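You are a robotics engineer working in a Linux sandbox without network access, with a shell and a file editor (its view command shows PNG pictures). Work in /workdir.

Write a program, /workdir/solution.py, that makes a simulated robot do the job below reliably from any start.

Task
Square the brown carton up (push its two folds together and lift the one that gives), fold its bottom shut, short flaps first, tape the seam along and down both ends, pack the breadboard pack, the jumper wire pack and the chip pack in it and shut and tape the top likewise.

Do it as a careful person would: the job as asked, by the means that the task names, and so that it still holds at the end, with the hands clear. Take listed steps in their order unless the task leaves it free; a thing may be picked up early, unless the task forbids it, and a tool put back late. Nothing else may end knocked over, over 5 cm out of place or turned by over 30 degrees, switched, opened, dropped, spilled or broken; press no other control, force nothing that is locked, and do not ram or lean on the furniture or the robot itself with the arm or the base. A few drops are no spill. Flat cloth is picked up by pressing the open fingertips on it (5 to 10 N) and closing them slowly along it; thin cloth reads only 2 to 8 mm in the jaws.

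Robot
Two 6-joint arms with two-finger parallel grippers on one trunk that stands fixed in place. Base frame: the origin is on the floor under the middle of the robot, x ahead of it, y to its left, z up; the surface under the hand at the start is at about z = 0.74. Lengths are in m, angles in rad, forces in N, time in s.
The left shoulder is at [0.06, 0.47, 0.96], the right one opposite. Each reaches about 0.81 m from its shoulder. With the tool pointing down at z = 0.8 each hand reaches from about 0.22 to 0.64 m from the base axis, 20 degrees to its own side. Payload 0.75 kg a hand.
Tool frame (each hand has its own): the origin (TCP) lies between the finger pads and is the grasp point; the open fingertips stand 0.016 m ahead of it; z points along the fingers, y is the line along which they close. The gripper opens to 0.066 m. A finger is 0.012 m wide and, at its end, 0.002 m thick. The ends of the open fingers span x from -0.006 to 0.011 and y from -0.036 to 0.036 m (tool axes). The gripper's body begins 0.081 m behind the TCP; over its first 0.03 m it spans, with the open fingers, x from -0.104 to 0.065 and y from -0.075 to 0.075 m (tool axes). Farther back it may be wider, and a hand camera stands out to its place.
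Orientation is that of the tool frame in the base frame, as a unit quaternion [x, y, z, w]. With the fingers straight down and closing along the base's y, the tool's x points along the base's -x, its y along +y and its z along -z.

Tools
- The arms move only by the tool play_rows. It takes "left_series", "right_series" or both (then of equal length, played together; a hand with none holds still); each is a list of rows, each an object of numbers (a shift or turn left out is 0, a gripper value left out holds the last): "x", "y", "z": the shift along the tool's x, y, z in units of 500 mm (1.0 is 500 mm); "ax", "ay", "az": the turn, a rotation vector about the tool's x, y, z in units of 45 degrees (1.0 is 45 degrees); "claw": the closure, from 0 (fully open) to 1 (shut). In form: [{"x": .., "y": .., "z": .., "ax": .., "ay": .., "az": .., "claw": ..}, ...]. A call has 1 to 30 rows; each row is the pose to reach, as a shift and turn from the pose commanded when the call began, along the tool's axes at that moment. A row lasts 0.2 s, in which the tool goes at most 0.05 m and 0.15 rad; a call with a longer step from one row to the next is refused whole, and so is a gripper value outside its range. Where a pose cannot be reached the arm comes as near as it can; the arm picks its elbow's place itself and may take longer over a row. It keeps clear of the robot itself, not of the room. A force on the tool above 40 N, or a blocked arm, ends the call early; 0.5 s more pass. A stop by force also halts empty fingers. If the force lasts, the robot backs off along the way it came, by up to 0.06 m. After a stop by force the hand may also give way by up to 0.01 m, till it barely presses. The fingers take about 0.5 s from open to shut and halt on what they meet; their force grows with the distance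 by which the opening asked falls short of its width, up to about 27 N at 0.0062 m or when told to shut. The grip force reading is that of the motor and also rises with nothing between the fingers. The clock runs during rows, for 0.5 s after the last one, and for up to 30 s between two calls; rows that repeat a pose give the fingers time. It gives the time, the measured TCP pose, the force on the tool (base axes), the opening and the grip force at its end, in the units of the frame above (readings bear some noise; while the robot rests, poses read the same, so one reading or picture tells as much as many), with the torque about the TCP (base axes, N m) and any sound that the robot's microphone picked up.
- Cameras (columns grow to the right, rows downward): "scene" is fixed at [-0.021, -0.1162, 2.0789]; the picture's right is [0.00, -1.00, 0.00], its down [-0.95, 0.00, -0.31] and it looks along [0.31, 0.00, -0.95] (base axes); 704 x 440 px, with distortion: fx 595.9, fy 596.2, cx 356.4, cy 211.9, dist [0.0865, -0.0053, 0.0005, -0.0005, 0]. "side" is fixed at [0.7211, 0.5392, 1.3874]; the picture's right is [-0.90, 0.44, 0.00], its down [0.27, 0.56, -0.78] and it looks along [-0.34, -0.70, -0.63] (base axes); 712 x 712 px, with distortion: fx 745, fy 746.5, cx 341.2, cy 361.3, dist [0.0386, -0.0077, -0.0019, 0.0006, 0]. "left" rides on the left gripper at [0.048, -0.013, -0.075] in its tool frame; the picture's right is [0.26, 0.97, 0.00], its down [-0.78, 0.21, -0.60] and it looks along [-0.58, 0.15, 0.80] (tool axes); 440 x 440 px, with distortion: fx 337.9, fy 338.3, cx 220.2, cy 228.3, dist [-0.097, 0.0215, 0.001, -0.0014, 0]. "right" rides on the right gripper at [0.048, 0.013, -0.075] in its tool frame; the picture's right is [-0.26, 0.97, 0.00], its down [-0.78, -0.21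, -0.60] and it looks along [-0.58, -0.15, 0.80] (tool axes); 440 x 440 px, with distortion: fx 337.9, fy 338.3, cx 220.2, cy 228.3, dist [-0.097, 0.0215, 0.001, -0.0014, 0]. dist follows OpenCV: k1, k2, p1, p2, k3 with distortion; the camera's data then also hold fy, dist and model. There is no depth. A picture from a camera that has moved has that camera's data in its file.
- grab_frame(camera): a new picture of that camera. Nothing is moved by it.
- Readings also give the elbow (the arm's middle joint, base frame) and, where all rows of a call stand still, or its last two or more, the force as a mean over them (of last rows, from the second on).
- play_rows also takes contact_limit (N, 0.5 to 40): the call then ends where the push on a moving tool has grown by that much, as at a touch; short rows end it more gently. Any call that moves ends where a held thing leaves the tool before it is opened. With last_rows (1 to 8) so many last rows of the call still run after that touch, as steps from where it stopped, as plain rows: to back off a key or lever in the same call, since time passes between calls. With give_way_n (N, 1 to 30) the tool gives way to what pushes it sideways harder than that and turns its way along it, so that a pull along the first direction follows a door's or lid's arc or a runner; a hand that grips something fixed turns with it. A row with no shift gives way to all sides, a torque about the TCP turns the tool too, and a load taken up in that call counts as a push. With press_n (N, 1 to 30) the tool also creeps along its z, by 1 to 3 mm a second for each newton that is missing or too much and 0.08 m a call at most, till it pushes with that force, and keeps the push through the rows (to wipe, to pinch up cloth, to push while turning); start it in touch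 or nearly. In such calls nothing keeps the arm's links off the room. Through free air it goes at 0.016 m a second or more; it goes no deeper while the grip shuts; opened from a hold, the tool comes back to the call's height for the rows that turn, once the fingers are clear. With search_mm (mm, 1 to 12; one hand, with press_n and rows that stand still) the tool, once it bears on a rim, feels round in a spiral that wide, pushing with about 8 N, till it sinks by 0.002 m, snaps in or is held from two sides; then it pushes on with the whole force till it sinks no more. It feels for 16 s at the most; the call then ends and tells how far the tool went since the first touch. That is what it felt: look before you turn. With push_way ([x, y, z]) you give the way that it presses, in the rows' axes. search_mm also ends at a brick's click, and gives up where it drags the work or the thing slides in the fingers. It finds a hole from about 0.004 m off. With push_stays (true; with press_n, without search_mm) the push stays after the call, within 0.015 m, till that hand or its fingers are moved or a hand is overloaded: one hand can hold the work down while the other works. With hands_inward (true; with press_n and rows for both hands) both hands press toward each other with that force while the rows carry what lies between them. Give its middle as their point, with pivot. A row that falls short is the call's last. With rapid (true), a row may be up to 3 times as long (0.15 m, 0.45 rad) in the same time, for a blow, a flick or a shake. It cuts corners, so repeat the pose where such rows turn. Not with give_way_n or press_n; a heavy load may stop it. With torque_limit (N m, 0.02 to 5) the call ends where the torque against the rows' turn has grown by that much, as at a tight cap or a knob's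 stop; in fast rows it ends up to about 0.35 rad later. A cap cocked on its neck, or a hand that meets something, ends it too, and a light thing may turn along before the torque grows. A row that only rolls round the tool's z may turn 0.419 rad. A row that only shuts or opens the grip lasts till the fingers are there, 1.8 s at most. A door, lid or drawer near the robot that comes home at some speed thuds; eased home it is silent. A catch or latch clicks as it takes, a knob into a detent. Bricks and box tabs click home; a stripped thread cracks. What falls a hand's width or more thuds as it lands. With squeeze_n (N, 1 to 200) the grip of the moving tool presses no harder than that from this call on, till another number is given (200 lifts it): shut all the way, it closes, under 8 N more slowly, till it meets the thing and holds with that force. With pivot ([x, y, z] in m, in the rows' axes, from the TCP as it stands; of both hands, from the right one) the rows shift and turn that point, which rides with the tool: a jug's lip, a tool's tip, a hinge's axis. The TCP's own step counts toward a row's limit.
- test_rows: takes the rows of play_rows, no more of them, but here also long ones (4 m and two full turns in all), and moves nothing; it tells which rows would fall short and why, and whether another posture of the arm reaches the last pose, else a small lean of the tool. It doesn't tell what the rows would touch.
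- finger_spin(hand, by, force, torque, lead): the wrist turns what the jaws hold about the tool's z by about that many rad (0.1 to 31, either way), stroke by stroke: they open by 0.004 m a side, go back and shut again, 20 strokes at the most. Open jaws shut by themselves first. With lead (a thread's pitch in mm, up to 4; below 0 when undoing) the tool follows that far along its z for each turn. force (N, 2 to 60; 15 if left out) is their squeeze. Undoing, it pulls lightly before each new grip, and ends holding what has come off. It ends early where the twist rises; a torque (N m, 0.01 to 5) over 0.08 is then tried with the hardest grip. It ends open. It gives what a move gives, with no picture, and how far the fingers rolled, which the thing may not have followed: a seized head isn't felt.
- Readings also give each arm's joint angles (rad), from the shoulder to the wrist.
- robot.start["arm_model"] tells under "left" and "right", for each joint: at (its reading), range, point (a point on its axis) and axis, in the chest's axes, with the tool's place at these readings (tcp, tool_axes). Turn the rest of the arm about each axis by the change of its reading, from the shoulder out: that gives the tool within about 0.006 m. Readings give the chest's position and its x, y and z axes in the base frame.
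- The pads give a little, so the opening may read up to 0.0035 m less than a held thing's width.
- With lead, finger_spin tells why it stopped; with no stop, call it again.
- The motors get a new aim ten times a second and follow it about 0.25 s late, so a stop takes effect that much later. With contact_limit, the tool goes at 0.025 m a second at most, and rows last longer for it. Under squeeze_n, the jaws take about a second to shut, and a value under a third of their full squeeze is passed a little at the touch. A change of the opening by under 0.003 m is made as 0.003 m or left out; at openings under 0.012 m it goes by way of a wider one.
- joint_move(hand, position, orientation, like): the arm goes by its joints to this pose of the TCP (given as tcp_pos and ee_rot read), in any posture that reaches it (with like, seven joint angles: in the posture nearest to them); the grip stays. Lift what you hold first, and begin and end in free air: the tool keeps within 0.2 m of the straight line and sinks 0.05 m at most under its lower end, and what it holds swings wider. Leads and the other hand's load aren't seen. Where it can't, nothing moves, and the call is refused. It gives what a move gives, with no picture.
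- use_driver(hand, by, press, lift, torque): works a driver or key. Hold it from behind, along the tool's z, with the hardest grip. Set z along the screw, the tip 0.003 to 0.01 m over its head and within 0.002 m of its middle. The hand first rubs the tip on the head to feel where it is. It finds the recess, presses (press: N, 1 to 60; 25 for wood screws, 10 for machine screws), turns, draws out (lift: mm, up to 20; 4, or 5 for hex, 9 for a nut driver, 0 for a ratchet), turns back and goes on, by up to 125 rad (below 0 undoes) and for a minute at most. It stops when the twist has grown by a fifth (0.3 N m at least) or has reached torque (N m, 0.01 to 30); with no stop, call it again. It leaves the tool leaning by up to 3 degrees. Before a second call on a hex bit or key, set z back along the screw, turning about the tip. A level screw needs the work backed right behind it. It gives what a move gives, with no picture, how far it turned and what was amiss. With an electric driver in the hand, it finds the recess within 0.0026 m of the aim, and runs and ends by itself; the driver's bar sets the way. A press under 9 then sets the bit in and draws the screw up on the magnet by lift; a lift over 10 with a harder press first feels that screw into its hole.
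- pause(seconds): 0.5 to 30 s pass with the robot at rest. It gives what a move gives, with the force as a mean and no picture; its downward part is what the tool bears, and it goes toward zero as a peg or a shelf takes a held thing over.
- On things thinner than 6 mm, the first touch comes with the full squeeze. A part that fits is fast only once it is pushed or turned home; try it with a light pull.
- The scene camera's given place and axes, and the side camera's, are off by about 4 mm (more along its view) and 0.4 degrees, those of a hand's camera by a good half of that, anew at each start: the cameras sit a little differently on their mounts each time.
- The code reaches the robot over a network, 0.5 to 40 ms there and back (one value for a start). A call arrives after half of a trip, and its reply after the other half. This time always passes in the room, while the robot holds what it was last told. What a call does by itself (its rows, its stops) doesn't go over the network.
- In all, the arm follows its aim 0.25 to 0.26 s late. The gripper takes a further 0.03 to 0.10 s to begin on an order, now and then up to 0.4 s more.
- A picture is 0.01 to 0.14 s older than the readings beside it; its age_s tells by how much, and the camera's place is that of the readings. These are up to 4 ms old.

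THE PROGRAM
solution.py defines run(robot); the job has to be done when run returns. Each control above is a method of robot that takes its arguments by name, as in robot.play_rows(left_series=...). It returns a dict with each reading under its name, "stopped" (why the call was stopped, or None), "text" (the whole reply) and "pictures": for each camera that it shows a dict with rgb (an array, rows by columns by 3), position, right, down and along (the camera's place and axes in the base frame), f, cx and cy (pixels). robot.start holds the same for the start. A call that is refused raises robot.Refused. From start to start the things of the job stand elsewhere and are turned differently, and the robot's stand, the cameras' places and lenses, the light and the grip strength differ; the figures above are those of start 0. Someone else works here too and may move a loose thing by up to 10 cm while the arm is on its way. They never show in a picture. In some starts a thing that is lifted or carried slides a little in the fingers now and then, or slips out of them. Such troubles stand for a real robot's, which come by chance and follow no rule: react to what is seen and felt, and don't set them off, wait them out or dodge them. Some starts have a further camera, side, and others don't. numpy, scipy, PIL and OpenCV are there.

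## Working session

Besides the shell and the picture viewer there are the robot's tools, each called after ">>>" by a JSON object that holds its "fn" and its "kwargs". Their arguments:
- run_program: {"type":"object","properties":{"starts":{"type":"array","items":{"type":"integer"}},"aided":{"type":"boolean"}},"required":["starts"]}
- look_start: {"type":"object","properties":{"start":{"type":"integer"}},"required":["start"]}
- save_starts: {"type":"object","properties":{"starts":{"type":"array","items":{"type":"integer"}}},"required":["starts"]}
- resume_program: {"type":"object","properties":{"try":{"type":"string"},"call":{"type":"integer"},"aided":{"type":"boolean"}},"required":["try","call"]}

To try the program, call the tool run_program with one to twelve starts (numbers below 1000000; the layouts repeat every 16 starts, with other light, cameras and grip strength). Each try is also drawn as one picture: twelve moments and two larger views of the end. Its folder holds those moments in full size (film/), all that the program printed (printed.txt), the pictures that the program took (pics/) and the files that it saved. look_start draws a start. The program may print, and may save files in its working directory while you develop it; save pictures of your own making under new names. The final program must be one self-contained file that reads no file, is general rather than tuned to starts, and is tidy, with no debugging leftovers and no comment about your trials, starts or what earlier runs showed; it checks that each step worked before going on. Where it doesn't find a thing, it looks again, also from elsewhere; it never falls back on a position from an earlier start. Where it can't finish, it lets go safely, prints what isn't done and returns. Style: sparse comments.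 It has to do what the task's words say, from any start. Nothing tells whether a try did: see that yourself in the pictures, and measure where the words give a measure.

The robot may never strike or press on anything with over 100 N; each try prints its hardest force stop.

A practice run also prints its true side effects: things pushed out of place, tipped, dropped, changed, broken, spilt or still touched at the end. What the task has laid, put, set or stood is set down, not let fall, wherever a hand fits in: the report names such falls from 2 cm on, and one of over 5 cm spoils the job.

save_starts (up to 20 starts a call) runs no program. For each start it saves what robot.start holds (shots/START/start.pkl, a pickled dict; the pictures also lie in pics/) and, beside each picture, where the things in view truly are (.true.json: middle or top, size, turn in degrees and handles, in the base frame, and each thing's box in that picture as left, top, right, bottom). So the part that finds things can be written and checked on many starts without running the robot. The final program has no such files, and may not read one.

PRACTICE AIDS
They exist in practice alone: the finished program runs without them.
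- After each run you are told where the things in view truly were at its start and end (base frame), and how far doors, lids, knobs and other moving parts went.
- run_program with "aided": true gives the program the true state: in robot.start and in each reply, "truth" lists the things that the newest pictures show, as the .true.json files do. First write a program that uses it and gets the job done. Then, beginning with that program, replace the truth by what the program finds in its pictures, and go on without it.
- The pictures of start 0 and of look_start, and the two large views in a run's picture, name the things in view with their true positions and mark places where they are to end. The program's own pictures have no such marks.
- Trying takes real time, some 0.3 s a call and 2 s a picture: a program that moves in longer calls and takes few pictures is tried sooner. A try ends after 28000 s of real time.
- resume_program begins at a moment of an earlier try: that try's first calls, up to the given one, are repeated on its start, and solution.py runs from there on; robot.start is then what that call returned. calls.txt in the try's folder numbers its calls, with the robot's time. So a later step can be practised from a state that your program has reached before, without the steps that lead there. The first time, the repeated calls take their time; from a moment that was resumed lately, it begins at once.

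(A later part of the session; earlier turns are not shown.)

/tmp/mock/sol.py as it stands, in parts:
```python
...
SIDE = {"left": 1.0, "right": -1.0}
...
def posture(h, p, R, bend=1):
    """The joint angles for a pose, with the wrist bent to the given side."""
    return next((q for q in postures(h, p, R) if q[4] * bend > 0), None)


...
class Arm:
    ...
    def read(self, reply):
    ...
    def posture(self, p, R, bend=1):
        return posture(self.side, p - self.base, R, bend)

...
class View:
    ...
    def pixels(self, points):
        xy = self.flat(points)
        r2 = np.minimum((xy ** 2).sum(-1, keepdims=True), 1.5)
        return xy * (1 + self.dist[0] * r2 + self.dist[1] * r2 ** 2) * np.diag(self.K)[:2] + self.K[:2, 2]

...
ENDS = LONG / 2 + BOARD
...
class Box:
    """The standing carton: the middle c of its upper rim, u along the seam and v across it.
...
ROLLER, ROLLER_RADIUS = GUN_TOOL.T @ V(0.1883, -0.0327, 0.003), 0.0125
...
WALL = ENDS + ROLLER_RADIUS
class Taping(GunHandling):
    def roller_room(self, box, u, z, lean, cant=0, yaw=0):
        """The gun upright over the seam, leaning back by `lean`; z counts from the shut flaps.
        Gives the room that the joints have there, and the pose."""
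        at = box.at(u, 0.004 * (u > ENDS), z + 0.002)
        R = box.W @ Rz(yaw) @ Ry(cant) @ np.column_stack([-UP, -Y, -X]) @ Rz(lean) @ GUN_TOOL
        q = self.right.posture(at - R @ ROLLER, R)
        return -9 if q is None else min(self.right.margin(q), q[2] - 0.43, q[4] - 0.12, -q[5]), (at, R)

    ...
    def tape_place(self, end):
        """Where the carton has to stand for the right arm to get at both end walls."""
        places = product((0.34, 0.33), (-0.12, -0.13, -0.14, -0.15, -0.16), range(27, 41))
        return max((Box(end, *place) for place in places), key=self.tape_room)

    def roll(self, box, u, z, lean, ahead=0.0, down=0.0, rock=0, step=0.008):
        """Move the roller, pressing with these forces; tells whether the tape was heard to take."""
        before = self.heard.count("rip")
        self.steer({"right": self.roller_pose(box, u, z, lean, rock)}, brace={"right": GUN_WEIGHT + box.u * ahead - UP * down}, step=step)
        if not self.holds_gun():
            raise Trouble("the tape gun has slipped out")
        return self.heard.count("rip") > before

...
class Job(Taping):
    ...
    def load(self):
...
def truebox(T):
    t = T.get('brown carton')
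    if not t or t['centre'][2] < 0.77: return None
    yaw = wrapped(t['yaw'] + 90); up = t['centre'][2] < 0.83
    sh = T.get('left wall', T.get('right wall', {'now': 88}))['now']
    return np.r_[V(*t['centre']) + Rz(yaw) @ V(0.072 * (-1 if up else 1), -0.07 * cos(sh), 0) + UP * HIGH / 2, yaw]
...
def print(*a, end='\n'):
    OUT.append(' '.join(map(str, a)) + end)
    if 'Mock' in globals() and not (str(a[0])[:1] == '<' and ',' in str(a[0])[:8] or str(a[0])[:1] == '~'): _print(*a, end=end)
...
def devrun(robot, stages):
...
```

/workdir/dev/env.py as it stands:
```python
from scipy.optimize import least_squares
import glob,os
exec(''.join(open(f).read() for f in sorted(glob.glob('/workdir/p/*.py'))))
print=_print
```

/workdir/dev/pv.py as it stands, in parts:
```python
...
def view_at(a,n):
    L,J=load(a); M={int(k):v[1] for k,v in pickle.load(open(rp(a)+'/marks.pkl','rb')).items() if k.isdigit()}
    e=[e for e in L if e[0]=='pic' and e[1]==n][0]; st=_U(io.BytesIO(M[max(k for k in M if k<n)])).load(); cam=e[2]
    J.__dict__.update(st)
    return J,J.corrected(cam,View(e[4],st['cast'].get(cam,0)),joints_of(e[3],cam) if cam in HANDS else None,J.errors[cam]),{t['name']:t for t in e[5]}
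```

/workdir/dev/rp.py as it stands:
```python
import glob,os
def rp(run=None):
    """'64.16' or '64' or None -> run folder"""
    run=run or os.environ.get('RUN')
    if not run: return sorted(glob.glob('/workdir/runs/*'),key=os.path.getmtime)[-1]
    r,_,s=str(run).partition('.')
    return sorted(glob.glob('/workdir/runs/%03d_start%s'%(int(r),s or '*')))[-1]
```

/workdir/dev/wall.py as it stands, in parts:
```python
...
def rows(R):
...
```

```bash
cd /workdir && cat > /tmp/t2.py <<'EOF'
__name__='x'
exec(open('/workdir/dev/wall.py').read())
for a in sys.argv[1:]:
  for R in sorted(glob.glob(f'/workdir/runs/{a}*')):
    try: rs=list(rows(R))
    except Exception as e: continue
    L=pickle.load(open(R+'/log.pkl','rb')); gf={e[3]:e[2]['right_grip_force'] for e in L if e[0]=='move'}
    last=-9; line=''; k=0
    for n,end,u,v,z,yaw,yaw0,cant,sh,rip,P in rs:
        if u>0: continue
        if n>last+2:
            if line and k<3: builtins.print(line[:330]); k+=1
            line=f'{R[-11:]} {n}{end} G{gf[n]:.0f} lw{sh:.0f}:'
        last=n; line+=f" [{z*1e3:.0f} v{v*1e3:.0f} y{yaw:.0f} P{P[1]:.0f}{'*'*rip}]"
    if line: builtins.print(line[:330])
EOF
python3 /tmp/t2.py 072 064 065 066 067 068 069 070 071 063
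```

```text
072_start20 282b G33 lw87: [-46 v1 y-0 P4*] [-45 v1 y1 P5] [-30 v1 y-1 P5*] [-10 v1 y1 P5*]
072_start20 568t G32 lw87: [-48 v-1 y1 P4*] [-48 v-1 y1 P5] [-32 v1 y0 P4*] [-12 v2 y1 P4*]
072_start21 282b G22 lw88: [-51 v-1 y1 P-2] [-52 v0 y-0 P3] [-50 v0 y0 P3] [-52 v2 y2 P4] [-51 v2 y-0 P4] [-50 v2 y0 P6] [-48 v2 y1 P5] [-49 v5 y-1 P5]
072_start21 324b G23 lw88: [-50 v-1 y1 P1] [-49 v-1 y0 P4] [-47 v3 y0 P3] [-50 v2 y-0 P5] [-53 v1 y-0 P5] [-52 v2 y-1 P5] [-51 v3 y-0 P6] [-52 v2 y-0 P6]
072_start21 364b G23 lw88: [-47 v2 y0 P4] [-49 v0 y2 P2] [-49 v4 y-0 P5] [-49 v4 y0 P4] [-49 v4 y-1 P5] [-50 v2 y-1 P5] [-51 v2 y-1 P6]
072_start21 1819b G23 lw88: [-47 v6 y2 P-1] [-47 v9 y0 P4] [-47 v9 y-0 P4] [-49 v7 y1 P4] [-48 v7 y0 P5] [-48 v7 y2 P5*] [-50 v6 y-1 P7] [-34 v7 y1 P5] [-11 v8 y1 P5*]
072_start23 338b G25 lw88: [-47 v8 y2 P0] [-48 v4 y4 P3*] [-45 v3 y3 P5] [-31 v4 y2 P4*] [-11 v4 y2 P4*]
072_start24 390b G22 lw87: [-51 v-1 y-2 P4] [-50 v-1 y0 P3] [-49 v-1 y1 P5] [-48 v-0 y1 P5] [-47 v0 y0 P4] [-47 v-1 y2 P4] [-49 v2 y-1 P5]
072_start24 434b G22 lw87: [-50 v-2 y1 P3] [-47 v3 y-2 P3] [-46 v1 y2 P4] [-48 v0 y1 P4] [-49 v-0 y2 P5] [-49 v1 y-1 P5] [-49 v-1 y-0 P7]
072_start24 479b G22 lw87: [-45 v5 y-2 P3] [-46 v3 y-0 P3] [-49 v0 y1 P4] [-48 v0 y2 P5] [-46 v4 y0 P5] [-45 v4 y1 P5] [-45 v3 y-0 P6*] [-46 v2 y-0 P8] [-32 v2 y-0 P6] [-8 v3 y1 P5*]
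072_start24 539b G22 lw87: [-50 v-4 y1 P4*] [-48 v-2 y0 P5] [-31 v-3 y0 P4] [-12 v-3 y1 P5]
072_start25 292b G27 lw88: [-46 v-1 y0 P4*] [-46 v0 y-1 P6] [-31 v2 y-0 P5*] [-10 v1 y-0 P4*]
072_start25 356b G27 lw88: [-48 v0 y-0 P3*] [-44 v3 y1 P5] [-30 v4 y-1 P5*] [-9 v0 y0 P4]
072_start25 645t G27 lw88: [-45 v11 y1 P-2] [-47 v9 y0 P4] [-49 v9 y-1 P4] [-49 v10 y-0 P5] [-49 v10 y-0 P5*] [-48 v9 y2 P5] [-30 v9 y2 P5*] [-11 v11 y0 P5*]
072_start26 288b G32 lw87: [-48 v13 y-0 P3] [-48 v13 y-1 P4] [-48 v13 y1 P4*] [-49 v13 y-0 P7] [-31 v14 y-1 P6*] [-12 v13 y-0 P5*]
072_start26 581t G31 lw87: [-45 v5 y1 P-1] [-49 v6 y-1 P5*] [-49 v6 y0 P6] [-32 v9 y-1 P4*] [-10 v6 y2 P4*]
064_start17 315b G33 lw87: [-46 v-0 y1 P-0] [-48 v-2 y1 P3*] [-31 v-2 y-0 P4] [-11 v-2 y-0 P4*]
064_start18 273b G33 lw88: [-49 v-1 y1 P4*] [-30 v-1 y0 P5] [-11 v-1 y2 P3]
064_start18 337b G33 lw88: [-45 v18 y0 P5] [-45 v19 y-0 P4] [-46 v18 y1 P6] [-48 v18 y-0 P6] [-49 v18 y-0 P6] [-47 v19 y-1 P7] [-46 v19 y-0 P6] [-31 v15 y2 P7] [-11 v18 y0 P7]
064_start18 405b G33 lw88: [-46 v3 y0 P-1] [-47 v3 y-0 P3] [-46 v2 y2 P6*] [-31 v4 y-2 P5] [-11 v3 y-0 P4*]
064_start18 713t G33 lw88: [-48 v1 y1 P4] [-49 v-0 y1 P6*] [-31 v-0 y1 P4*] [-12 v0 y1 P4*]
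064_start19 276b G33 lw91: [-47 v-1 y1 P4*] [-31 v-3 y-0 P2] [-11 v-2 y1 P3]
064_start19 339b G33 lw91: [-47 v6 y-0 P3] [-46 v7 y-1 P4] [-47 v6 y-2 P4] [-47 v7 y-1 P5] [-49 v7 y0 P6*] [-32 v6 y-1 P5*] [-11 v10 y-0 P4*]
064_start19 668t G33 lw91: [-47 v3 y2 P4*] [-28 v7 y0 P4] [-8 v6 y1 P5]
064_start19 792t G33 lw91: [-48 v3 y2 P3*] [-29 v2 y0 P3] [-9 v7 y-0 P2]
/063_start7 493t G22 lw88: [-38 v-0 y1 P3] [-37 v-0 y1 P5] [-38 v0 y1 P5] [-38 v4 y-1 P4] [-38 v4 y0 P5] [-38 v3 y1 P6*] [-14 v5 y2 P4*]
```

```bash
cd /workdir
python3 - <<'EOF'
import pickle,cv2,numpy as np
L=pickle.load(open('/workdir/runs/075_start21/log.pkl','rb'))
P=[e for e in L if e[0]=='pic']
print([(e[1],e[2]) for e in P])
im=[e for e in P if e[2]=='right'][0][4]['rgb'][...,::-1]
import glob
f=sorted(glob.glob('/workdir/runs/075_start21/film/*.png'))
print(f)
b=cv2.imread(f[-2])
cv2.imwrite('/workdir/v/m.png',np.hstack([cv2.resize(im,(800,800),interpolation=cv2.INTER_CUBIC),cv2.resize(b,(1280,800))[:,300:1100]]))
EOF
```

```text
[(266, 'scene'), (268, 'right'), (271, 'scene'), (272, 'right')]
['/workdir/runs/075_start21/film/00_0s.png', '/workdir/runs/075_start21/film/01_25s.png', '/workdir/runs/075_start21/film/02_50s.png', '/workdir/runs/075_start21/film/03_70s.png', '/workdir/runs/075_start21/film/04_97s.png', '/workdir/runs/075_start21/film/05_126s.png', '/workdir/runs/075_start21/film/06_159s.png', '/workdir/runs/075_start21/film/07_200s.png', '/workdir/runs/075_start21/film/08_250s.png', '/workdir/runs/075_start21/film/09_294s.png', '/workdir/runs/075_start21/film/10_365s.png', '/workdir/runs/075_start21/film/11_410s.png']
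```

View /workdir/v/m.png

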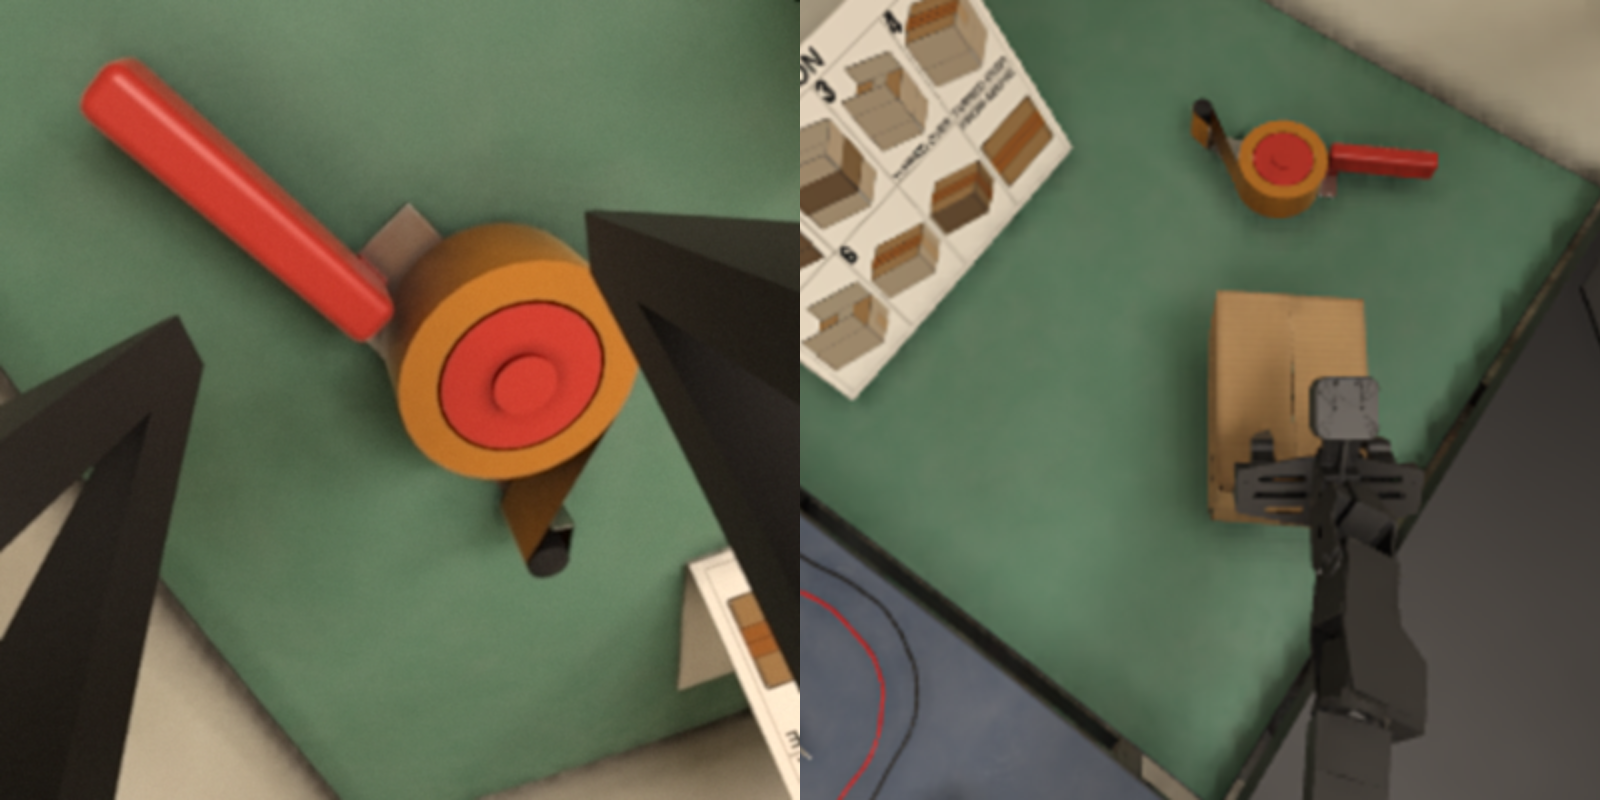

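```bash
cd /workdir && cat > /tmp/t1.py <<'EOF'
exec(open('/workdir/dev/pv.py').read())
import builtins; print=builtins.print
for run in ('72.21','72.20'):
    L,J=load(run)
    for end in ('bottom','top'):
        g=J.tape_place(end); print(run,end,g.c[:2],g.yaw)
        for lean in (-30,-15,0,10,20,25,30,35,40,50):
            rm,(at,R)=J.roller_room(g,-WALL,-0.048,lean); q=J.right.posture(at-R@ROLLER,R)
            print(f'   {lean}: {rm:.2f}',np.round(q,2))
EOF
python3 /tmp/t1.py
```

```text
72.21 bottom [ 0.34 -0.12] 36
   -30: -2.03 [0.04 0.01 2.05 1.23 0.82 2.03]
   -15: -2.23 [ 0.25 -0.15  2.09  0.95  0.57  2.23]
   0: -2.86 [ 0.52 -0.24  2.11  0.23  0.38  2.86]
   10: 0.26 [ 0.72 -0.24  2.11 -0.47  0.41 -2.79]
   20: 0.44 [ 0.91 -0.2   2.09 -0.91  0.56 -2.41]
   25: 0.53 [ 1.   -0.16  2.08 -1.05  0.65 -2.3 ]
   30: 0.62 [ 1.07 -0.12  2.07 -1.15  0.74 -2.23]
   35: 0.71 [ 1.14 -0.06  2.06 -1.23  0.83 -2.18]
   40: 0.80 [ 1.21 -0.01  2.04 -1.29  0.92 -2.15]
   50: 0.93 [ 1.31  0.12  2.01 -1.38  1.07 -2.12]
72.21 top [ 0.33 -0.16] 30
   -30: -1.64 [-0.1   0.03  2.31  1.48  0.8   1.64]
   -15: -1.73 [ 0.13 -0.18  2.38  1.38  0.47  1.73]
   0: -2.68 [ 0.46 -0.28  2.4   0.43  0.13  2.68]
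   10: 0.15 [ 0.69 -0.27  2.39 -1.1   0.27 -2.09]
   20: 0.41 [ 0.91 -0.2   2.36 -1.33  0.53 -1.87]
   25: 0.53 [ 1.   -0.15  2.34 -1.37  0.65 -1.84]
   30: 0.64 [ 1.09 -0.09  2.31 -1.4   0.76 -1.82]
   35: 0.75 [ 1.16 -0.02  2.28 -1.41  0.87 -1.81]
   40: 0.84 [ 1.22  0.05  2.25 -1.43  0.96 -1.81]
   50: 0.93 [ 1.32  0.22  2.17 -1.44  1.12 -1.82]
72.20 bottom [ 0.34 -0.12] 37
   -30: -2.03 [0.05 0.02 2.03 1.23 0.83 2.03]
   -15: -2.22 [ 0.25 -0.14  2.08  0.95  0.58  2.22]
   0: -2.82 [ 0.52 -0.23  2.1   0.27  0.38  2.82]
   10: 0.22 [ 0.72 -0.23  2.1  -0.44  0.4  -2.83]
   20: 0.43 [ 0.91 -0.2   2.09 -0.9   0.55 -2.43]
   25: 0.52 [ 1.   -0.16  2.08 -1.04  0.64 -2.32]
   30: 0.61 [ 1.07 -0.12  2.07 -1.15  0.73 -2.24]
   35: 0.70 [ 1.15 -0.07  2.06 -1.23  0.82 -2.19]
   40: 0.78 [ 1.21 -0.01  2.05 -1.29  0.9  -2.16]
   50: 0.93 [ 1.31  0.12  2.01 -1.39  1.06 -2.12]
72.20 top [ 0.33 -0.16] 30
   -30: -1.64 [-0.1   0.02  2.32  1.48  0.79  1.64]
   -15: -1.74 [ 0.14 -0.18  2.38  1.38  0.47  1.74]
   0: -2.75 [ 0.47 -0.28  2.4   0.36  0.12  2.75]
   10: 0.16 [ 0.71 -0.27  2.39 -1.1   0.28 -2.08]
   20: 0.42 [ 0.92 -0.2   2.36 -1.32  0.54 -1.87]
   25: 0.54 [ 1.01 -0.15  2.34 -1.36  0.66 -1.83]
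   30: 0.65 [ 1.1  -0.09  2.31 -1.39  0.77 -1.82]
   35: 0.75 [ 1.17 -0.02  2.28 -1.41  0.87 -1.81]
   40: 0.84 [ 1.23  0.06  2.24 -1.42  0.96 -1.81]
   50: 0.93 [ 1.33  0.22  2.16 -1.44  1.13 -1.82]
```

```bash
cd /workdir && cat > dev/x8.py <<'EOF'
def probe(J):
    b=J.carton
    for z,leans in ((-0.047,(22,28,34,40)),(-0.028,(34,40,28)),(-0.010,(40,34))):
        for lean in leans:
            J.roll(b,-WALL-0.008,z,lean); J.roll(b,-WALL-0.004,z,lean)
            got=None
            for d in (-2,0,2,4,6,8,10):
                if J.roll(b,-WALL+d/1e3,z,lean,4): got=d; break
            print(f'z{z} lean{lean} ->',got)
            J.roll(b,-WALL-0.008,z,lean)
            if got is not None: break
def run(robot): devrun(robot,[('probe',probe)])
EOF
./mk dev/x8.py 72.21 282 probe
```

```text
resume 072_start21 282
```

>>> {"fn": "resume_program", "kwargs": {"try": "072_start21", "call": 282, "aided": true}}

```text
start 21: the program ran to its end; ended at 471 s after 90 calls; force stops 0; side effects: kit carton back bottom is still touched; kit carton front bottom is still touched; kit gun is still touched; picture: runs/076_start21/film.png
truly, at the start (base frame, m): brown carton middle [0.49, -0.099, 0.742], turned -86.0 degrees; breadboard pack middle [0.521, 0.138, 0.75], turned -119.0 degrees; brown carton inside top [0.445, -0.103, 0.813], turned -86.0 degrees; jumper wire pack middle [0.341, 0.159, 0.753], turned 166.0 degrees; chip pack middle [0.329, 0.044, 0.752], turned -71.0 degrees; brown carton back bottom flap middle [0.414, -0.245, 0.751], turned to 0.0 degrees (shut 90.0, open 0.0); brown carton back wall middle [0.5, -0.239, 0.751], turned to 178.0 degrees (shut 90.0, open 0.0); brown carton front bottom flap middle [0.404, -0.106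, 0.742], turned to 0.0 degrees (shut 90.0, open 0.0); brown carton left bottom flap middle [0.405, -0.076, 0.748], turned to 0.0 degrees (shut 90.0, open 0.0); brown carton back top flap middle [0.586, -0.232, 0.751], turned to 0.0 degrees (shut 90.0, open 0.0); brown carton left wall middle [0.487, -0.069, 0.748], turned to 2.0 degrees (shut 90.0, open 0.0); red tape gun middle [0.494, -0.435, 0.769], turned 28.0 degrees; brown carton front top flap middle [0.576, -0.093, 0.742], turned to 0.0 degrees (shut 90.0, open 0.0); brown carton left top flap middle [0.57, -0.063, 0.748], turned to 0.0 degrees (shut 90.0, open 0.0)
truly, at the end (base frame, m): brown carton middle [0.291, -0.156, 0.861], turned -56.0 degrees; brown carton inside top [0.35, -0.116, 0.906], turned -56.0 degrees; chip pack middle [0.373, 0.391, 0.812], turned 1.0 degrees; brown carton left bottom flap middle [0.313, -0.064, 0.908], turned to 90.0 degrees (shut 90.0, open 0.0); brown carton front bottom flap middle [0.32, -0.136, 0.912], turned to 90.3 degrees (shut 90.0, open 0.0); brown carton back bottom flap middle [0.383, -0.1, 0.912], turned to 90.3 degrees (shut 90.0, open 0.0); red tape gun middle [0.404, -0.199, 1.036], turned -49.0 degrees; brown carton left wall middle [0.295, -0.034, 0.861], turned to 87.7 degrees (shut 90.0, open 0.0); brown carton back wall middle [0.413, -0.08, 0.861], turned to 92.3 degrees (shut 90.0, open 0.0); brown carton right bottom flap middle [0.39, -0.172, 0.908], turned to 90.0 degrees (shut 90.0, open 0.0); brown carton left top flap middle [0.295, -0.034, 0.779], turned to 0.0 degrees (shut 90.0, open 0.0); brown carton right wall middle [0.409, -0.203, 0.861], turned to 87.7 degrees (shut 90.0, open 0.0); brown carton front top flap middle [0.288,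 -0.158, 0.775], turned to -4.8 degrees (shut 90.0, open 0.0); brown carton back top flap middle [0.409, -0.083, 0.775], turned to 6.5 degrees (shut 90.0, open 0.0)
truly, parts that move: brown carton back bottom flap turns from 90 (shut) to 0 (open) degrees: 0 at the start, 0 to 90.3 on the way, 90.3 at the end; brown carton back wall turns from 90 (shut) to 0 (open) degrees: 178 at the start, 92.3 to 178 on the way, 92.3 at the end; brown carton front bottom flap turns from 90 (shut) to 0 (open) degrees: 0 at the start, 0 to 90.3 on the way, 90.3 at the end; brown carton left bottom flap turns from 90 (shut) to 0 (open) degrees: 0 at the start, 0 to 90 on the way, 90 at the end; brown carton back top flap turns from 90 (shut) to 0 (open) degrees: 0 at the start, 0 to 6.8 on the way, 6.5 at the end; brown carton left wall turns from 90 (shut) to 0 (open) degrees: 2 at the start, 2 to 87.7 on the way, 87.7 at the end; brown carton front top flap turns from 90 (shut) to 0 (open) degrees: 0 at the start, -5.1 to 0 on the way, -4.8 at the end; brown carton left top flap turns from 90 (shut) to 0 (open) degrees: 0 at the start, 0 to 0 on the way, 0 at the end
```

```bash
cd /workdir; cat $(ls -d runs/* | tail -1)/dev.txt | cut -c1-200
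```

```text
== probe 282
<-124,-47,22@283> ro -1,-125,-50 sl 0,1,-0 e -1,-0,-0 P 1,1,4 | 0,-1,-1 34
<-120,-47,22@284> ro 2,-123,-50 sl 0,1,-1 e 1,-3,0 P 3,1,6 | 0,-1,-1 34
<-118,-47,22@285> ro 1,-124,-49 sl 1,1,1 e -0,-0,0 P 4,6,4 | 0,-1,-1 34
<-116,-47,22@286> ro 1,-122,-49 sl 1,1,1 e 0,0,0 P 2,6,4 | 0,-1,-1 34
<-114,-47,22@287> ro 2,-124,-48 sl 1,1,2 e 2,-2,1 P 0,6,3 | 0,-1,-1 34
<-112,-47,22@288> ro 0,-126,-48 sl 2,0,4 e 0,0,1 P 1,5,2 | 0,-1,-1 34
<-110,-47,22@289> ro 1,-126,-47 sl 1,1,5 e 0,0,1 P 2,6,2 | 0,-1,-1 34
<-108,-47,22@290> ro 3,-126,-47 sl 2,1,5 e 0,0,0 P 3,7,2 | 0,-1,-1 34
<-106,-47,22@291> ro 3,-127,-47 sl 2,1,5 e 0,-1,-0 P 3,6,2 | 0,-1,-1 34
z-0.047 lean22 -> None
<-124,-47,22@292> ro 6,-126,-55 sl 1,3,1 e -2,3,-3 P -3,-1,4 | 0,-1,-1 34
<-124,-47,28@293> ro 6,-132,-51 sl 2,2,1 e -2,-1,-0 P 2,2,4 | 0,-1,-1 34
<-120,-47,28@294> ro 7,-129,-51 sl 2,3,0 e -1,-4,1 P 3,2,5 | 0,-1,-1 34
<-118,-47,28@295> ro 7,-131,-50 sl 1,2,3 e 1,-1,-1 P 2,7,3 | 1,-2,-1 34
<-116,-47,28@296> ro 7,-132,-49 sl 2,2,4 e 1,1,-1 P 2,7,3 | 1,-2,-1 34
<-114,-47,28@297> ro 6,-130,-48 sl 3,2,4 e -0,-1,1 P 2,6,4 | 1,-2,-1 34
<-112,-47,28@298> ro 8,-130,-47 sl 2,2,4 e 0,-2,1 P 3,6,2 | 1,-2,-1 34
<-110,-47,28@299> ro 6,-130,-46 sl 2,2,5 e 0,-1,1 P 2,8,3 | 1,-2,-1 34
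<-108,-47,28@300> ro 7,-131,-45 sl 2,2,6 e 0,-2,1 P 1,9,4 | 1,-2,-1 34
<-106,-47,28@301> ro 7,-131,-45 sl 2,3,6 e 0,-4,1 P 2,8,3 | 1,-2,-1 34
z-0.047 lean28 -> None
<-124,-47,28@302> ro 9,-131,-51 sl 3,3,1 e 0,0,1 P -2,0,3 | 1,-2,-1 34
<-124,-47,34@303> ro 11,-135,-50 sl 3,3,1 e 0,-4,2 P 3,4,4 | 1,-2,-1 34
<-120,-47,34@304> ro 11,-135,-50 sl 2,3,1 e 0,-8,3 P 2,4,3 | 1,-2,-1 34
<-118,-47,34@305> ro 9,-136,-48 sl 3,3,3 e 0,-3,1 P 2,5,3 | 1,-2,-1 34
<-116,-47,34@306> ro 10,-134,-46 sl 3,3,4 e 2,-2,2 P 2,7,3 | 1,-2,-1 34
<-114,-47,34@307> ro 10,-136,-45 sl 3,3,5 e 1,-3,2 P 3,8,4 | 1,-2,-1 34
<-112,-47,34@308> ro 10,-136,-44 sl 3,3,6 e 1,-2,1 P 3,7,3 | 1,-2,-1 34
<-110,-47,34@309> ro 10,-136,-44 sl 3,3,6 e 1,-4,2 P 2,8,3 | 1,-2,-1 34
<-108,-47,34@310> ro 10,-136,-43 sl 3,3,6 e 1,-6,2 P 1,8,3 | 1,-2,-1 34
<-106,-47,34@311> ro 10,-135,-43 sl 3,3,5 e 1,-8,3 P 1,8,2 | 1,-2,-1 34
z-0.047 lean34 -> None
<-124,-47,34@312> ro 13,-137,-51 sl 2,4,2 e -0,-2,2 P -2,-1,3 | 2,-1,-1 34
<-124,-47,40@313> ro 12,-141,-48 sl 3,4,1 e -1,-7,4 P 3,4,3 | 2,-1,-1 34
<-120,-47,40@314> ro 12,-142,-47 sl 2,4,2 e -0,-11,4 P 2,5,4 | 2,-1,-1 34
<-118,-47,40@315> ro 12,-142,-46 sl 3,4,4 e -0,-5,1 P -1,6,4 | 2,-1,-1 34
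<-116,-47,40@316> ro 14,-139,-44 sl 3,4,5 e 2,-3,3 P 5,9,1 | 2,-1,-1 34
<-114,-47,40@317> ro 16,-139,-44 sl 3,4,4 e 2,-7,3 P 5,12,-0 | 4,-1,-1 34
<-112,-47,40@318> ro 16,-140,-44 sl 2,4,3 e 2,-11,5 P 5,13,-2 | 4,-1,-1 34
<-110,-47,40@319> ro 16,-141,-43 sl 3,4,4 e 2,-13,5 P 6,13,-1 | 4,-1,-1 34
<-108,-47,40@320> ro 17,-139,-43 sl 2,5,4 e 1,-15,5 P 4,14,1 | 4,-1,-1 34
<-106,-47,40@321> ro 16,-140,-43 sl 3,4,4 e 2,-16,5 P 4,13,0 | 4,-1,-1 34
z-0.047 lean40 -> None
<-124,-47,40@322> ro 15,-142,-43 sl 1,4,2 e 2,-5,8 P -3,-0,1 | 2,-1,-1 34
<-124,-28,34@323> ro 13,-130,-38 sl 2,4,2 e -1,5,-4 P -1,-0,7 | 2,-1,-1 34
<-120,-28,34@324> ro 13,-128,-34 sl 2,4,2 e 1,3,0 P 3,2,5 | 2,-1,-1 34
<-118,-28,34@325> ro 15,-126,-34 sl 2,4,1 e 1,2,0 P 2,7,4 | 2,-1,-1 34
<-116,-28,34@326> ro 15,-126,-34 sl 2,4,1 e 1,0,1 P 3,5,4 | 2,-1,-1 34
<-114,-28,34@327> ro 13,-127,-31 sl 1,4,2 e 2,-0,2 P 1,5,3 | 2,-1,-1 34
<-112,-28,34@328> ro 15,-126,-31 sl 2,4,2 e 0,-1,2 P 1,5,3 | 2,-1,-1 34
<-110,-28,34@329> ro 15,-127,-31 sl 3,4,3 e -0,-1,1 P 2,7,2 | 2,-1,-1 34
<-108,-28,34@330> ro 14,-126,-31 sl 3,4,4 e -1,1,-1 P 2,6,2 | 2,-1,-1 34
<-106,-28,34@331> ro 14,-126,-30 sl 3,4,4 e 0,-1,-1 P 2,6,2 | 2,-1,-1 34
z-0.028 lean34 -> None
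<-124,-28,34@332> ro 17,-134,-36 sl 2,5,2 e -1,2,-2 P -4,-2,4 | 2,-1,-1 34
<-124,-28,40@333> ro 16,-138,-33 sl 2,5,2 e -2,-2,-0 P 1,1,4 | 2,-1,-1 34
<-120,-28,40@334> ro 15,-132,-32 sl 2,5,2 e -1,-0,1 P 2,2,5 | 2,-1,-1 34
<-118,-28,40@335> ro 16,-128,-32 sl 1,5,2 e 1,2,2 P 4,6,3 | 2,-1,-1 34
<-116,-28,40@336> ro 16,-128,-32 sl 2,4,2 e 1,-0,2 P 5,9,0 | 3,-1,-1 34
<-114,-28,40@337> ro 17,-130,-32 sl 2,5,3 e 1,-2,1 P 3,6,1 | 3,-1,-1 34
<-112,-28,40@338> ro 17,-131,-31 sl 2,5,3 e 0,-2,-1 P 2,6,1 | 3,-1,-1 34
<-110,-28,40@339> ro 16,-130,-32 sl 2,5,3 e -1,-4,-1 P 4,8,1 | 3,-0,-1 34
<-108,-28,40@340> ro 18,-131,-32 sl 3,6,4 e -2,-5,-1 P 5,10,4 | 3,-0,-1 34
<-106,-28,40@341> ro 18,-131,-32 sl 3,6,4 e -2,-7,-2 P 3,11,6 | 3,-0,-1 34
z-0.028 lean40 -> None
<-124,-28,40@342> ro 19,-133,-33 sl 2,5,2 e 1,5,0 P -3,-1,3 | 3,-0,-1 34
<-124,-28,28@343> ro 18,-132,-37 sl 2,5,2 e -1,4,-2 P -3,-2,3 | 3,-0,-1 34
<-120,-28,28@344> ro 19,-129,-34 sl 2,5,1 e 0,1,2 P 2,1,4 | 3,-0,-1 34
<-118,-28,28@345> ro 19,-124,-35 sl 2,5,2 e 1,7,1 P 2,4,4 | 3,-0,-1 34
<-116,-28,28@346> ro 19,-122,-36 sl 2,5,1 e 1,5,0 P 2,4,4 | 3,-0,-1 34
<-114,-28,28@347> ro 19,-123,-35 sl 2,5,2 e 1,3,0 P 1,4,4 | 3,-0,-1 34
<-112,-28,28@348> ro 19,-123,-35 sl 3,5,2 e 1,-0,1 P 2,5,4 | 3,-0,-1 34
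<-110,-28,28@349> ro 20,-123,-35 sl 3,5,2 e 1,-2,1 P 1,5,4 | 3,-0,-1 34
<-108,-28,28@350> ro 20,-123,-35 sl 2,6,2 e -0,-3,1 P -2,4,4 | 3,-0,-1 34
<-106,-28,28@351> ro 19,-124,-34 sl 3,5,3 e 1,-4,1 P -1,4,2 | 3,-0,-1 34
z-0.028 lean28 -> None
<-124,-28,28@352> ro 17,-131,-40 sl 2,6,1 e -3,2,-3 P -3,-2,3 | 3,-0,-1 34
<-124,-10,40@353> ro 20,-140,-14 sl 3,6,2 e -1,-3,1 P 2,2,5 | 3,-0,-1 34
<-120,-10,40@354> ro 20,-134,-15 sl 3,6,2 e -0,-2,0 P 3,1,5 | 3,-0,-1 34
<-118,-10,40@355> ro 20,-121,-20 sl 3,6,2 e 1,11,-5 P 3,3,3 | 3,-0,-1 34
<-116,-10,40@356> ro 18,-121,-20 sl 2,5,2 e 0,9,-4 P 3,4,5 | 3,-0,-1 34
<-114,-10,40@357> ro 19,-127,-15 sl 2,6,2 e 0,1,1 P 7,7,4 | 4,-1,-1 34
<-112,-10,40@358> ro 19,-127,-15 sl 2,6,2 e 0,-2,1 P 4,7,3 | 4,-1,-1 34
<-110,-10,40@359> ro 19,-128,-14 sl 2,6,3 e 0,-2,0 P 4,9,3 | 4,-1,-1 34
<-108,-10,40@360> ro 18,-126,-16 sl 2,6,2 e -1,-3,-1 P 4,11,5 | 4,-1,-1 34
<-106,-10,40@361> ro 17,-126,-16 sl 3,6,2 e -2,-6,-1 P 6,11,5 | 5,-1,-1 34
z-0.01 lean40 -> None
<-124,-10,40@362> ro 21,-135,-12 sl 3,6,2 e 1,3,3 P -2,-2,5 | 5,-1,-1 34
<-124,-10,34@363> ro 21,-138,-15 sl 2,6,2 e 1,0,1 P -3,-1,3 | 5,-1,-1 34
<-120,-10,34@364> ro 20,-131,-18 sl 2,6,1 e 0,-0,-0 P 1,1,5 | 5,-1,-1 34
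<-118,-10,34@365> ro 20,-117,-19 sl 3,5,2 e 0,13,-1 P 3,3,5 | 5,-1,-1 34
<-116,-10,34@366> ro 19,-118,-17 sl 2,5,2 e -1,11,-1 P 3,2,5 | 5,-1,-1 34
<-114,-10,34@367> ro 20,-116,-18 sl 2,5,1 e 1,9,-0 P 3,3,4 | 5,-1,-1 34
<-112,-10,34@368> ro 20,-119,-16 sl 3,6,2 e 1,6,-0 P 2,4,5 | 5,-1,-1 34
<-110,-10,34@369> ro 20,-117,-16 sl 3,6,2 e 0,5,1 P 2,4,5 | 5,-1,-1 34
<-108,-10,34@370> ro 20,-119,-15 sl 2,6,2 e 0,3,1 P 2,4,4 | 5,-1,-1 34
<-106,-10,34@371> ro 21,-118,-15 sl 2,6,2 e 1,2,1 P 2,4,4 | 5,-1,-1 34
z-0.01 lean34 -> None
<-124,-10,34@372> ro 14,-142,-20 sl 2,5,2 e -3,-6,-3 P -3,-2,5 | 5,-1,-1 34
```

```bash
cd /workdir
cat > /tmp/t1.py <<'EOF'
exec(open('/workdir/dev/pv.py').read())
import builtins; print=builtins.print
for run in ('72.21','72.24','72.26'):
    L,J=load(run)
    for end in ('bottom','top'):
        g=J.tape_place(end); print(run,end,g.c[:2],g.yaw)
        for lean in (2,4,6,8):
            print('  lean',lean,end=': ')
            for cant in (-12,-9,-6,-3,0,3,6,9,12):
                rm,(at,R)=J.roller_room(g,-WALL+0.012,-0.046,lean,cant)
                print(f'{cant}:{rm:.2f}',end=' ')
            print()
EOF
python3 /tmp/t1.py
```

```text
72.21 bottom [ 0.34 -0.12] 36
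  lean 2: -12:-2.97 -9:-3.07 -6:-3.09 -3:-3.10 0:-3.10 3:-3.11 6:-3.11 9:-3.11 12:-3.11 
  lean 4: -12:-0.04 -9:0.03 -6:0.11 -3:0.04 0:0.00 3:-0.03 6:-0.05 9:-0.06 12:-0.07 
  lean 6: -12:0.02 -9:0.06 -6:0.13 -3:0.20 0:0.13 3:0.07 6:0.03 9:-0.00 12:-0.03 
  lean 8: -12:0.08 -9:0.11 -6:0.16 -3:0.22 0:0.24 3:0.16 6:0.10 9:0.06 12:0.02 
72.21 top [ 0.33 -0.16] 30
  lean 2: -12:0.11 -9:0.02 -6:-0.05 -3:-0.05 0:0.01 3:0.09 6:0.05 9:0.01 12:-0.02 
  lean 4: -12:0.14 -9:0.06 -6:0.01 -3:0.00 0:0.05 3:0.11 6:0.18 9:0.13 12:0.08 
  lean 6: -12:0.18 -9:0.12 -6:0.07 -3:0.07 0:0.09 3:0.14 6:0.20 9:0.25 12:0.17 
  lean 8: -12:0.24 -9:0.18 -6:0.14 -3:0.13 0:0.14 3:0.18 6:0.23 9:0.29 12:0.25 
72.24 bottom [ 0.34 -0.12] 36
  lean 2: -12:-2.75 -9:-2.98 -6:-3.04 -3:-3.06 0:-3.08 3:-3.09 6:-3.09 9:-3.09 12:-3.10 
  lean 4: -12:-0.05 -9:0.03 -6:0.06 -3:0.01 0:-0.03 3:-0.05 6:-0.07 9:-0.08 12:-0.09 
  lean 6: -12:0.01 -9:0.06 -6:0.13 -3:0.17 0:0.09 3:0.04 6:0.01 9:-0.02 12:-0.04 
  lean 8: -12:0.07 -9:0.10 -6:0.16 -3:0.22 0:0.21 3:0.13 6:0.08 9:0.04 12:0.00 
72.24 top [ 0.33 -0.16] 30
  lean 2: -12:0.10 -9:0.01 -6:-0.06 -3:-0.06 0:0.02 3:0.07 6:0.01 9:-0.02 12:-0.04 
  lean 4: -12:0.12 -9:0.05 -6:-0.01 -3:-0.00 0:0.04 3:0.11 6:0.18 9:0.10 12:0.06 
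  lean 6: -12:0.17 -9:0.10 -6:0.06 -3:0.05 0:0.09 3:0.14 6:0.20 9:0.22 12:0.14 
  lean 8: -12:0.22 -9:0.16 -6:0.12 -3:0.11 0:0.13 3:0.18 6:0.23 9:0.29 12:0.23 
72.26 bottom [ 0.34 -0.13] 34
  lean 2: -12:-0.05 -9:-0.06 -6:-0.09 -3:-0.11 0:-0.12 3:-0.13 6:-3.14 9:-3.14 12:-3.13 
  lean 4: -12:-0.01 -9:0.06 -6:0.13 -3:0.06 0:0.01 3:-0.03 6:-0.05 9:-0.07 12:-0.09 
  lean 6: -12:0.05 -9:0.10 -6:0.15 -3:0.22 0:0.13 3:0.07 6:0.02 9:-0.01 12:-0.04 
  lean 8: -12:0.12 -9:0.14 -6:0.19 -3:0.25 0:0.24 3:0.15 6:0.09 9:0.04 12:0.01 
72.26 top [ 0.33 -0.16] 30
  lean 2: -12:0.09 -9:0.00 -6:-0.07 -3:-0.05 0:0.02 3:0.04 6:-0.01 9:-0.05 12:-0.07 
  lean 4: -12:0.12 -9:0.04 -6:-0.00 -3:0.01 0:0.05 3:0.12 6:0.15 9:0.07 12:0.03 
  lean 6: -12:0.17 -9:0.10 -6:0.07 -3:0.06 0:0.10 3:0.15 6:0.21 9:0.19 12:0.11 
  lean 8: -12:0.23 -9:0.17 -6:0.13 -3:0.12 0:0.14 3:0.18 6:0.24 9:0.29 12:0.20 
```

```bash
cd /workdir && cat dev/tapeview.py; for s in 20 25 26; do echo "-- $s"; grep -A14 "<112,16,50" runs/072_start$s/dev.txt | grep -v "^--" | sed 's/ sl .*//; s/ ro / /' | tr '\n' ' ' | cut -c1-1500; echo; grep "T1.00" runs/072_start$s/dev.txt | cut -c1-90; done
```

```text
# tapeview.py RUN N: the hand views of the examine that ended at call N
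exec(open('/workdir/dev/pv.py').read())
ims=[]
for a,n in zip(sys.argv[1::2],sys.argv[2::2]):
    L,J=load(a); n=int(n)
    for cam in ('right','left'):
        e=[e for e in L if e[0]=='pic' and e[2]==cam and e[1]<=n][-1]; ims.append(np.asarray(e[4]['rgb'])[...,::-1].copy())
save(ims,300)
-- 20
<112,16,50@296> -2,108,14 <120,-4,70@297> -3,122,-6 <120,-11,70@298> 0,121,-13 ~<116,-11,70@299> -2,119,-16 <116,-32,67@300> -4,121,-39 ~<116,-52,62@301> -4,121,-62 <130,-47,60@302> -4,146,-53 <144,-20,50@303> -5,152,-42 <144,20,36@304> -2,157,13 snap<144,70,15@305> 1,155,72     91,90,90,90:1216 38,83,32,80:1469 41,82,2,75:1912 -2,71,4,70:2398 n683 0.98 [bottom] 341,-108 y33 s95 91,90,90,90 T1.00 err 0,-0,0 <@321> bbf=90 fbf=90 lbf=90 lw=87 rbf=90 | 278,-144,861 y-57 t90  <gun@324> ('455,-447', 'y10 s1') true 419,-464,769 y10 t0 err 2,-1 == flip 325     90,90,90,90:1249 53,80,41,80:1384 40,75,-14,75:2099 -45,70,17,73:2190 n684 0.96 <112,16,50@582> -5,109,12 <120,-4,70@583> -3,116,4 ~<120,-11,70@584> -3,120,-10 <116,-11,70@585> -6,115,-21 <110,-32,67@586> -3,114,-30 ~snap~<110,-52,62@587> -4,104,-54 <130,-47,60@588> -1,123,-47 <144,-20,50@589> -0,141,-28 <144,20,36@590> -1,145,16 snap<144,70,15@591> -5,150,70     90,90,82,90:1627 33,81,21,85:1724 36,80,15,82:1809 16,70,16,70:1913 n703 0.92 [top] 337,-163 y30 s85 90,90,82,90 T1.00 err 2,-1,0 <@607> bbf=90 btf=90 ftf=90 ltf=90 lw=87 rtf=90 | 396,-123,792 y-60 t90  <gun@610> ('460,-449', 'y10 s1') true 423,-465,769 y10 t0 err 3,-1 

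[bottom] 341,-108 y33 s95 91,90,90,90 T1.00 err 0,-0,0 <@321> bbf=90 fbf=90 lbf=90 lw=87 r
[bottom] 342,-80 y2 s94 90,90,90,90 T1.00 err 0,-0,-1 <@346> bbf=90 fbf=90 lbf=90 lw=87 rb
[top] 337,-163 y30 s85 90,90,82,90 T1.00 err 2,-1,0 <@607> bbf=90 btf=90 ftf=90 ltf=90 lw=
-- 25
<112,16,50@306> -7,111,12 <120,-4,70@307> -6,118,-5 <120,-11,70@308> -6,121,-13 ~<116,-11,70@309> -8,117,-16 <116,-32,67@310> -10,116,-34 <116,-52,62@311> -10,116,-65 <130,-47,60@312> -11,140,-49 <144,-20,50@313> -10,149,-34 <144,20,36@314> -9,154,12 <144,70,15@315> -1,153,70 snap    90,90,90,90:1464 41,80,45,80:1686 39,78,5,75:2197 -2,77,4,70:2240 n598 0.99 [bottom] 342,-114 y33 s93 90,90,90,90 T0.92 err 2,0,-0 <@331> bbf=90 fbf=90 lbf=90 lw=88 rbf=90 | 278,-151,861 y-57 t90  <gun@338> ('474,-493', 'y9 s1') true 440,-508,769 y9 t0 err -0,-2 <-146,-49,18@354> 4,-149,-40 <-124,-48,11@355> -1,-124,-47 <112,16,50@370> -8,110,15 <120,-4,70@371> -5,121,-5 <120,-11,70@372> -6,121,-16 <116,-11,70@373> -6,120,-13 <113,-11,70@374> -4,121,-21 ~<110,-11,70@375> -9,121,-34 <110,-32,67@376> -4,120,-41 ~<110,-52,62@377> -9,120,-72 <130,-47,60@378> -8,149,-58 <144,-20,50@379> -8,158,-41 <144,20,36@380> -7,164,11 snap<144,70,15@381> -1,163,71     90,90,90,90:1459 25,80,46,79:1594 25,79,3,75:2177 -1,76,3,70:2248 n595 0.99 [bottom] 338,-104 y35 s93 90,90,90,90 T1.00 err 3,0,-0 <@397> bbf=90 fbf=90 lbf=90 lw=88 rbf=90 | 274,-143,861 y-55 t90  <gun@400> ('474,-490', 'y11 s1') true 440,-507,769 y11 t0 err -0,-1 <112,16,50@663> -4,111,11 <120,-4,70@664> -1,117,-7 <120,-11,70@665> 0,115,-18 <116,-11,70@666> 1,115,-14 ~<113,-11,70@667> 2,115,-22 <113,-32,67@668> 0,114,-37 <113,-52,62@669> 2,114,-56 <130,-47,60@670> 1,136,-63 <144,-20,50@671> 2,151,-32 <144,20,36@672> 1,155,13 snap<144,70,15@673> 5,1

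[bottom] 338,-104 y35 s93 90,90,90,90 T1.00 err 3,0,-0 <@397> bbf=90 fbf=90 lbf=90 lw=88 r
[bottom] 332,-80 y2 s92 90,90,90,90 T1.00 err 2,-1,-1 <@422> bbf=90 fbf=90 lbf=90 lw=88 rb
[top] 330,-151 y26 s86 90,90,88,90 T1.00 err 3,2,0 <@689> bbf=90 btf=90 ftf=90 ltf=90 lw=8
-- 26
~<112,16,50@304> 3,110,10 <120,-4,70@305> 7,121,-8 <120,-11,70@306> 6,122,-22 ~<116,-11,70@307> 8,122,-26 ~<116,-32,67@308> 8,120,-40 <116,-52,62@309> 1,121,-70 <130,-47,60@310> 6,138,-57 <144,-20,50@311> -0,153,-40 <144,20,36@312> 4,161,7 snap<144,70,15@313> 13,156,67 NOTE@322 right hand out of reach, approached as far as the arm can: row 3 (row 3: the arm can't take that pose from this posture; short by 0.008 m an Trying again: a move was stopped: out of reach. !!@322 a move was stopped: out of reach [('seal', 1728), ('end_strip', 1635), ('return_gun', 1477), ('rest', 663), ('swing', 374)]     90,90,59,90:1412 24,80,52,80:1768 24,81,-4,75:2088 -53,70,-7,70:2774 n712 0.97 [bottom] 344,-120 y31 s91 90,90,59,90 T1.00 err -0,0,-0 <@337> bbf=90 fbf=90 lbf=90 lw=87 rbf=90 | 281,-155,861 y-59 t90  <112,16,50@596> -1,107,12 <120,-4,70@597> 3,115,-4 <120,-11,70@598> 3,116,-12 ~<116,-11,70@599> 2,115,-12 <116,-32,67@600> 1,115,-29 ~snap~<116,-52,62@601> 3,116,-59 <130,-47,60@602> 5,128,-64 <144,-20,50@603> 2,146,-33 <144,20,36@604> 7,151,13 snap<144,70,15@605> 5,154,72     91,90,86,90:1463 20,80,18,80:1714 25,79,2,80:1974 18,70,4,83:2039 n695 0.91 [top] 331,-156 y25 s85 91,90,86,90 T1.00 err 1,2,-0 <@620> bbf=90 btf=90 ftf=90 ltf=90 lw=87 rtf=90 | 394,-124,792 y-65 t90  <gun@623> ('514,-456', 'y7 s1') true 479,-472,769 y6 t0 err 0,1 

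[bottom] 344,-120 y31 s91 90,90,59,90 T1.00 err -0,0,-0 <@337> bbf=90 fbf=90 lbf=90 lw=87 
[bottom] 324,-79 y4 s93 90,90,90,90 T1.00 err -0,3,-0 <@362> bbf=90 fbf=90 lbf=90 lw=87 rb
[top] 331,-156 y25 s85 91,90,86,90 T1.00 err 1,2,-0 <@620> bbf=90 btf=90 ftf=90 ltf=90 lw=
```

```bash
cd /workdir && cat > dev/walls.py <<'EOF'
# walls.py RUN N ...: both end walls, rectified (5 px per 2 mm; rim at the top, 80 mm down), from the hand views of the examine that ended at call N
exec(open('/workdir/dev/pv.py').read())
ims=[]
for a,n in zip(sys.argv[1::2],sys.argv[2::2]):
    L,J=load(a); n=int(n); col=[]
    for cam in ('right','left'):
        e=[e for e in L if e[0]=='pic' and e[2]==cam and e[1]<=n][-1]
        J,v,T=view_at(a,e[1]); tb=truebox({k.replace('brown carton ',''):t for k,t in T.items()})
        b=Box('bottom' if tb[2]>0.88 else 'top',*tb[:2],tb[3]); s=SIDE[cam]
        vv,zz=np.meshgrid(np.linspace(-.05,.05,150),np.linspace(.01,-.08,135))
        P=b.c+np.dstack([vv,vv*0+s*ENDS,zz])@b.W.T
        px=v.pixels(P.reshape(-1,3)).reshape(135,150,2).astype(np.float32)
        im=cv2.remap(np.clip(v.rgb[...,::-1]*1.3,0,255).astype(np.uint8),px[...,0],px[...,1],cv2.INTER_LINEAR)
        for z in (0,20,40,60): cv2.line(im,(0,15+z*3//2),(12,15+z*3//2),(255,255,255))
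        cv2.putText(im,f'{a} {n}{cam[0]}',(20,130),0,0.4,(255,255,255)); col.append(im)
    ims.append(np.vstack(col))
cv2.imwrite('/workdir/v/m.png',np.hstack(ims))
EOF
python3 dev/walls.py 72.20 321 72.20 607 72.25 331 72.25 397 72.25 689 72.26 337 72.26 620
```

```text
(no output)
```

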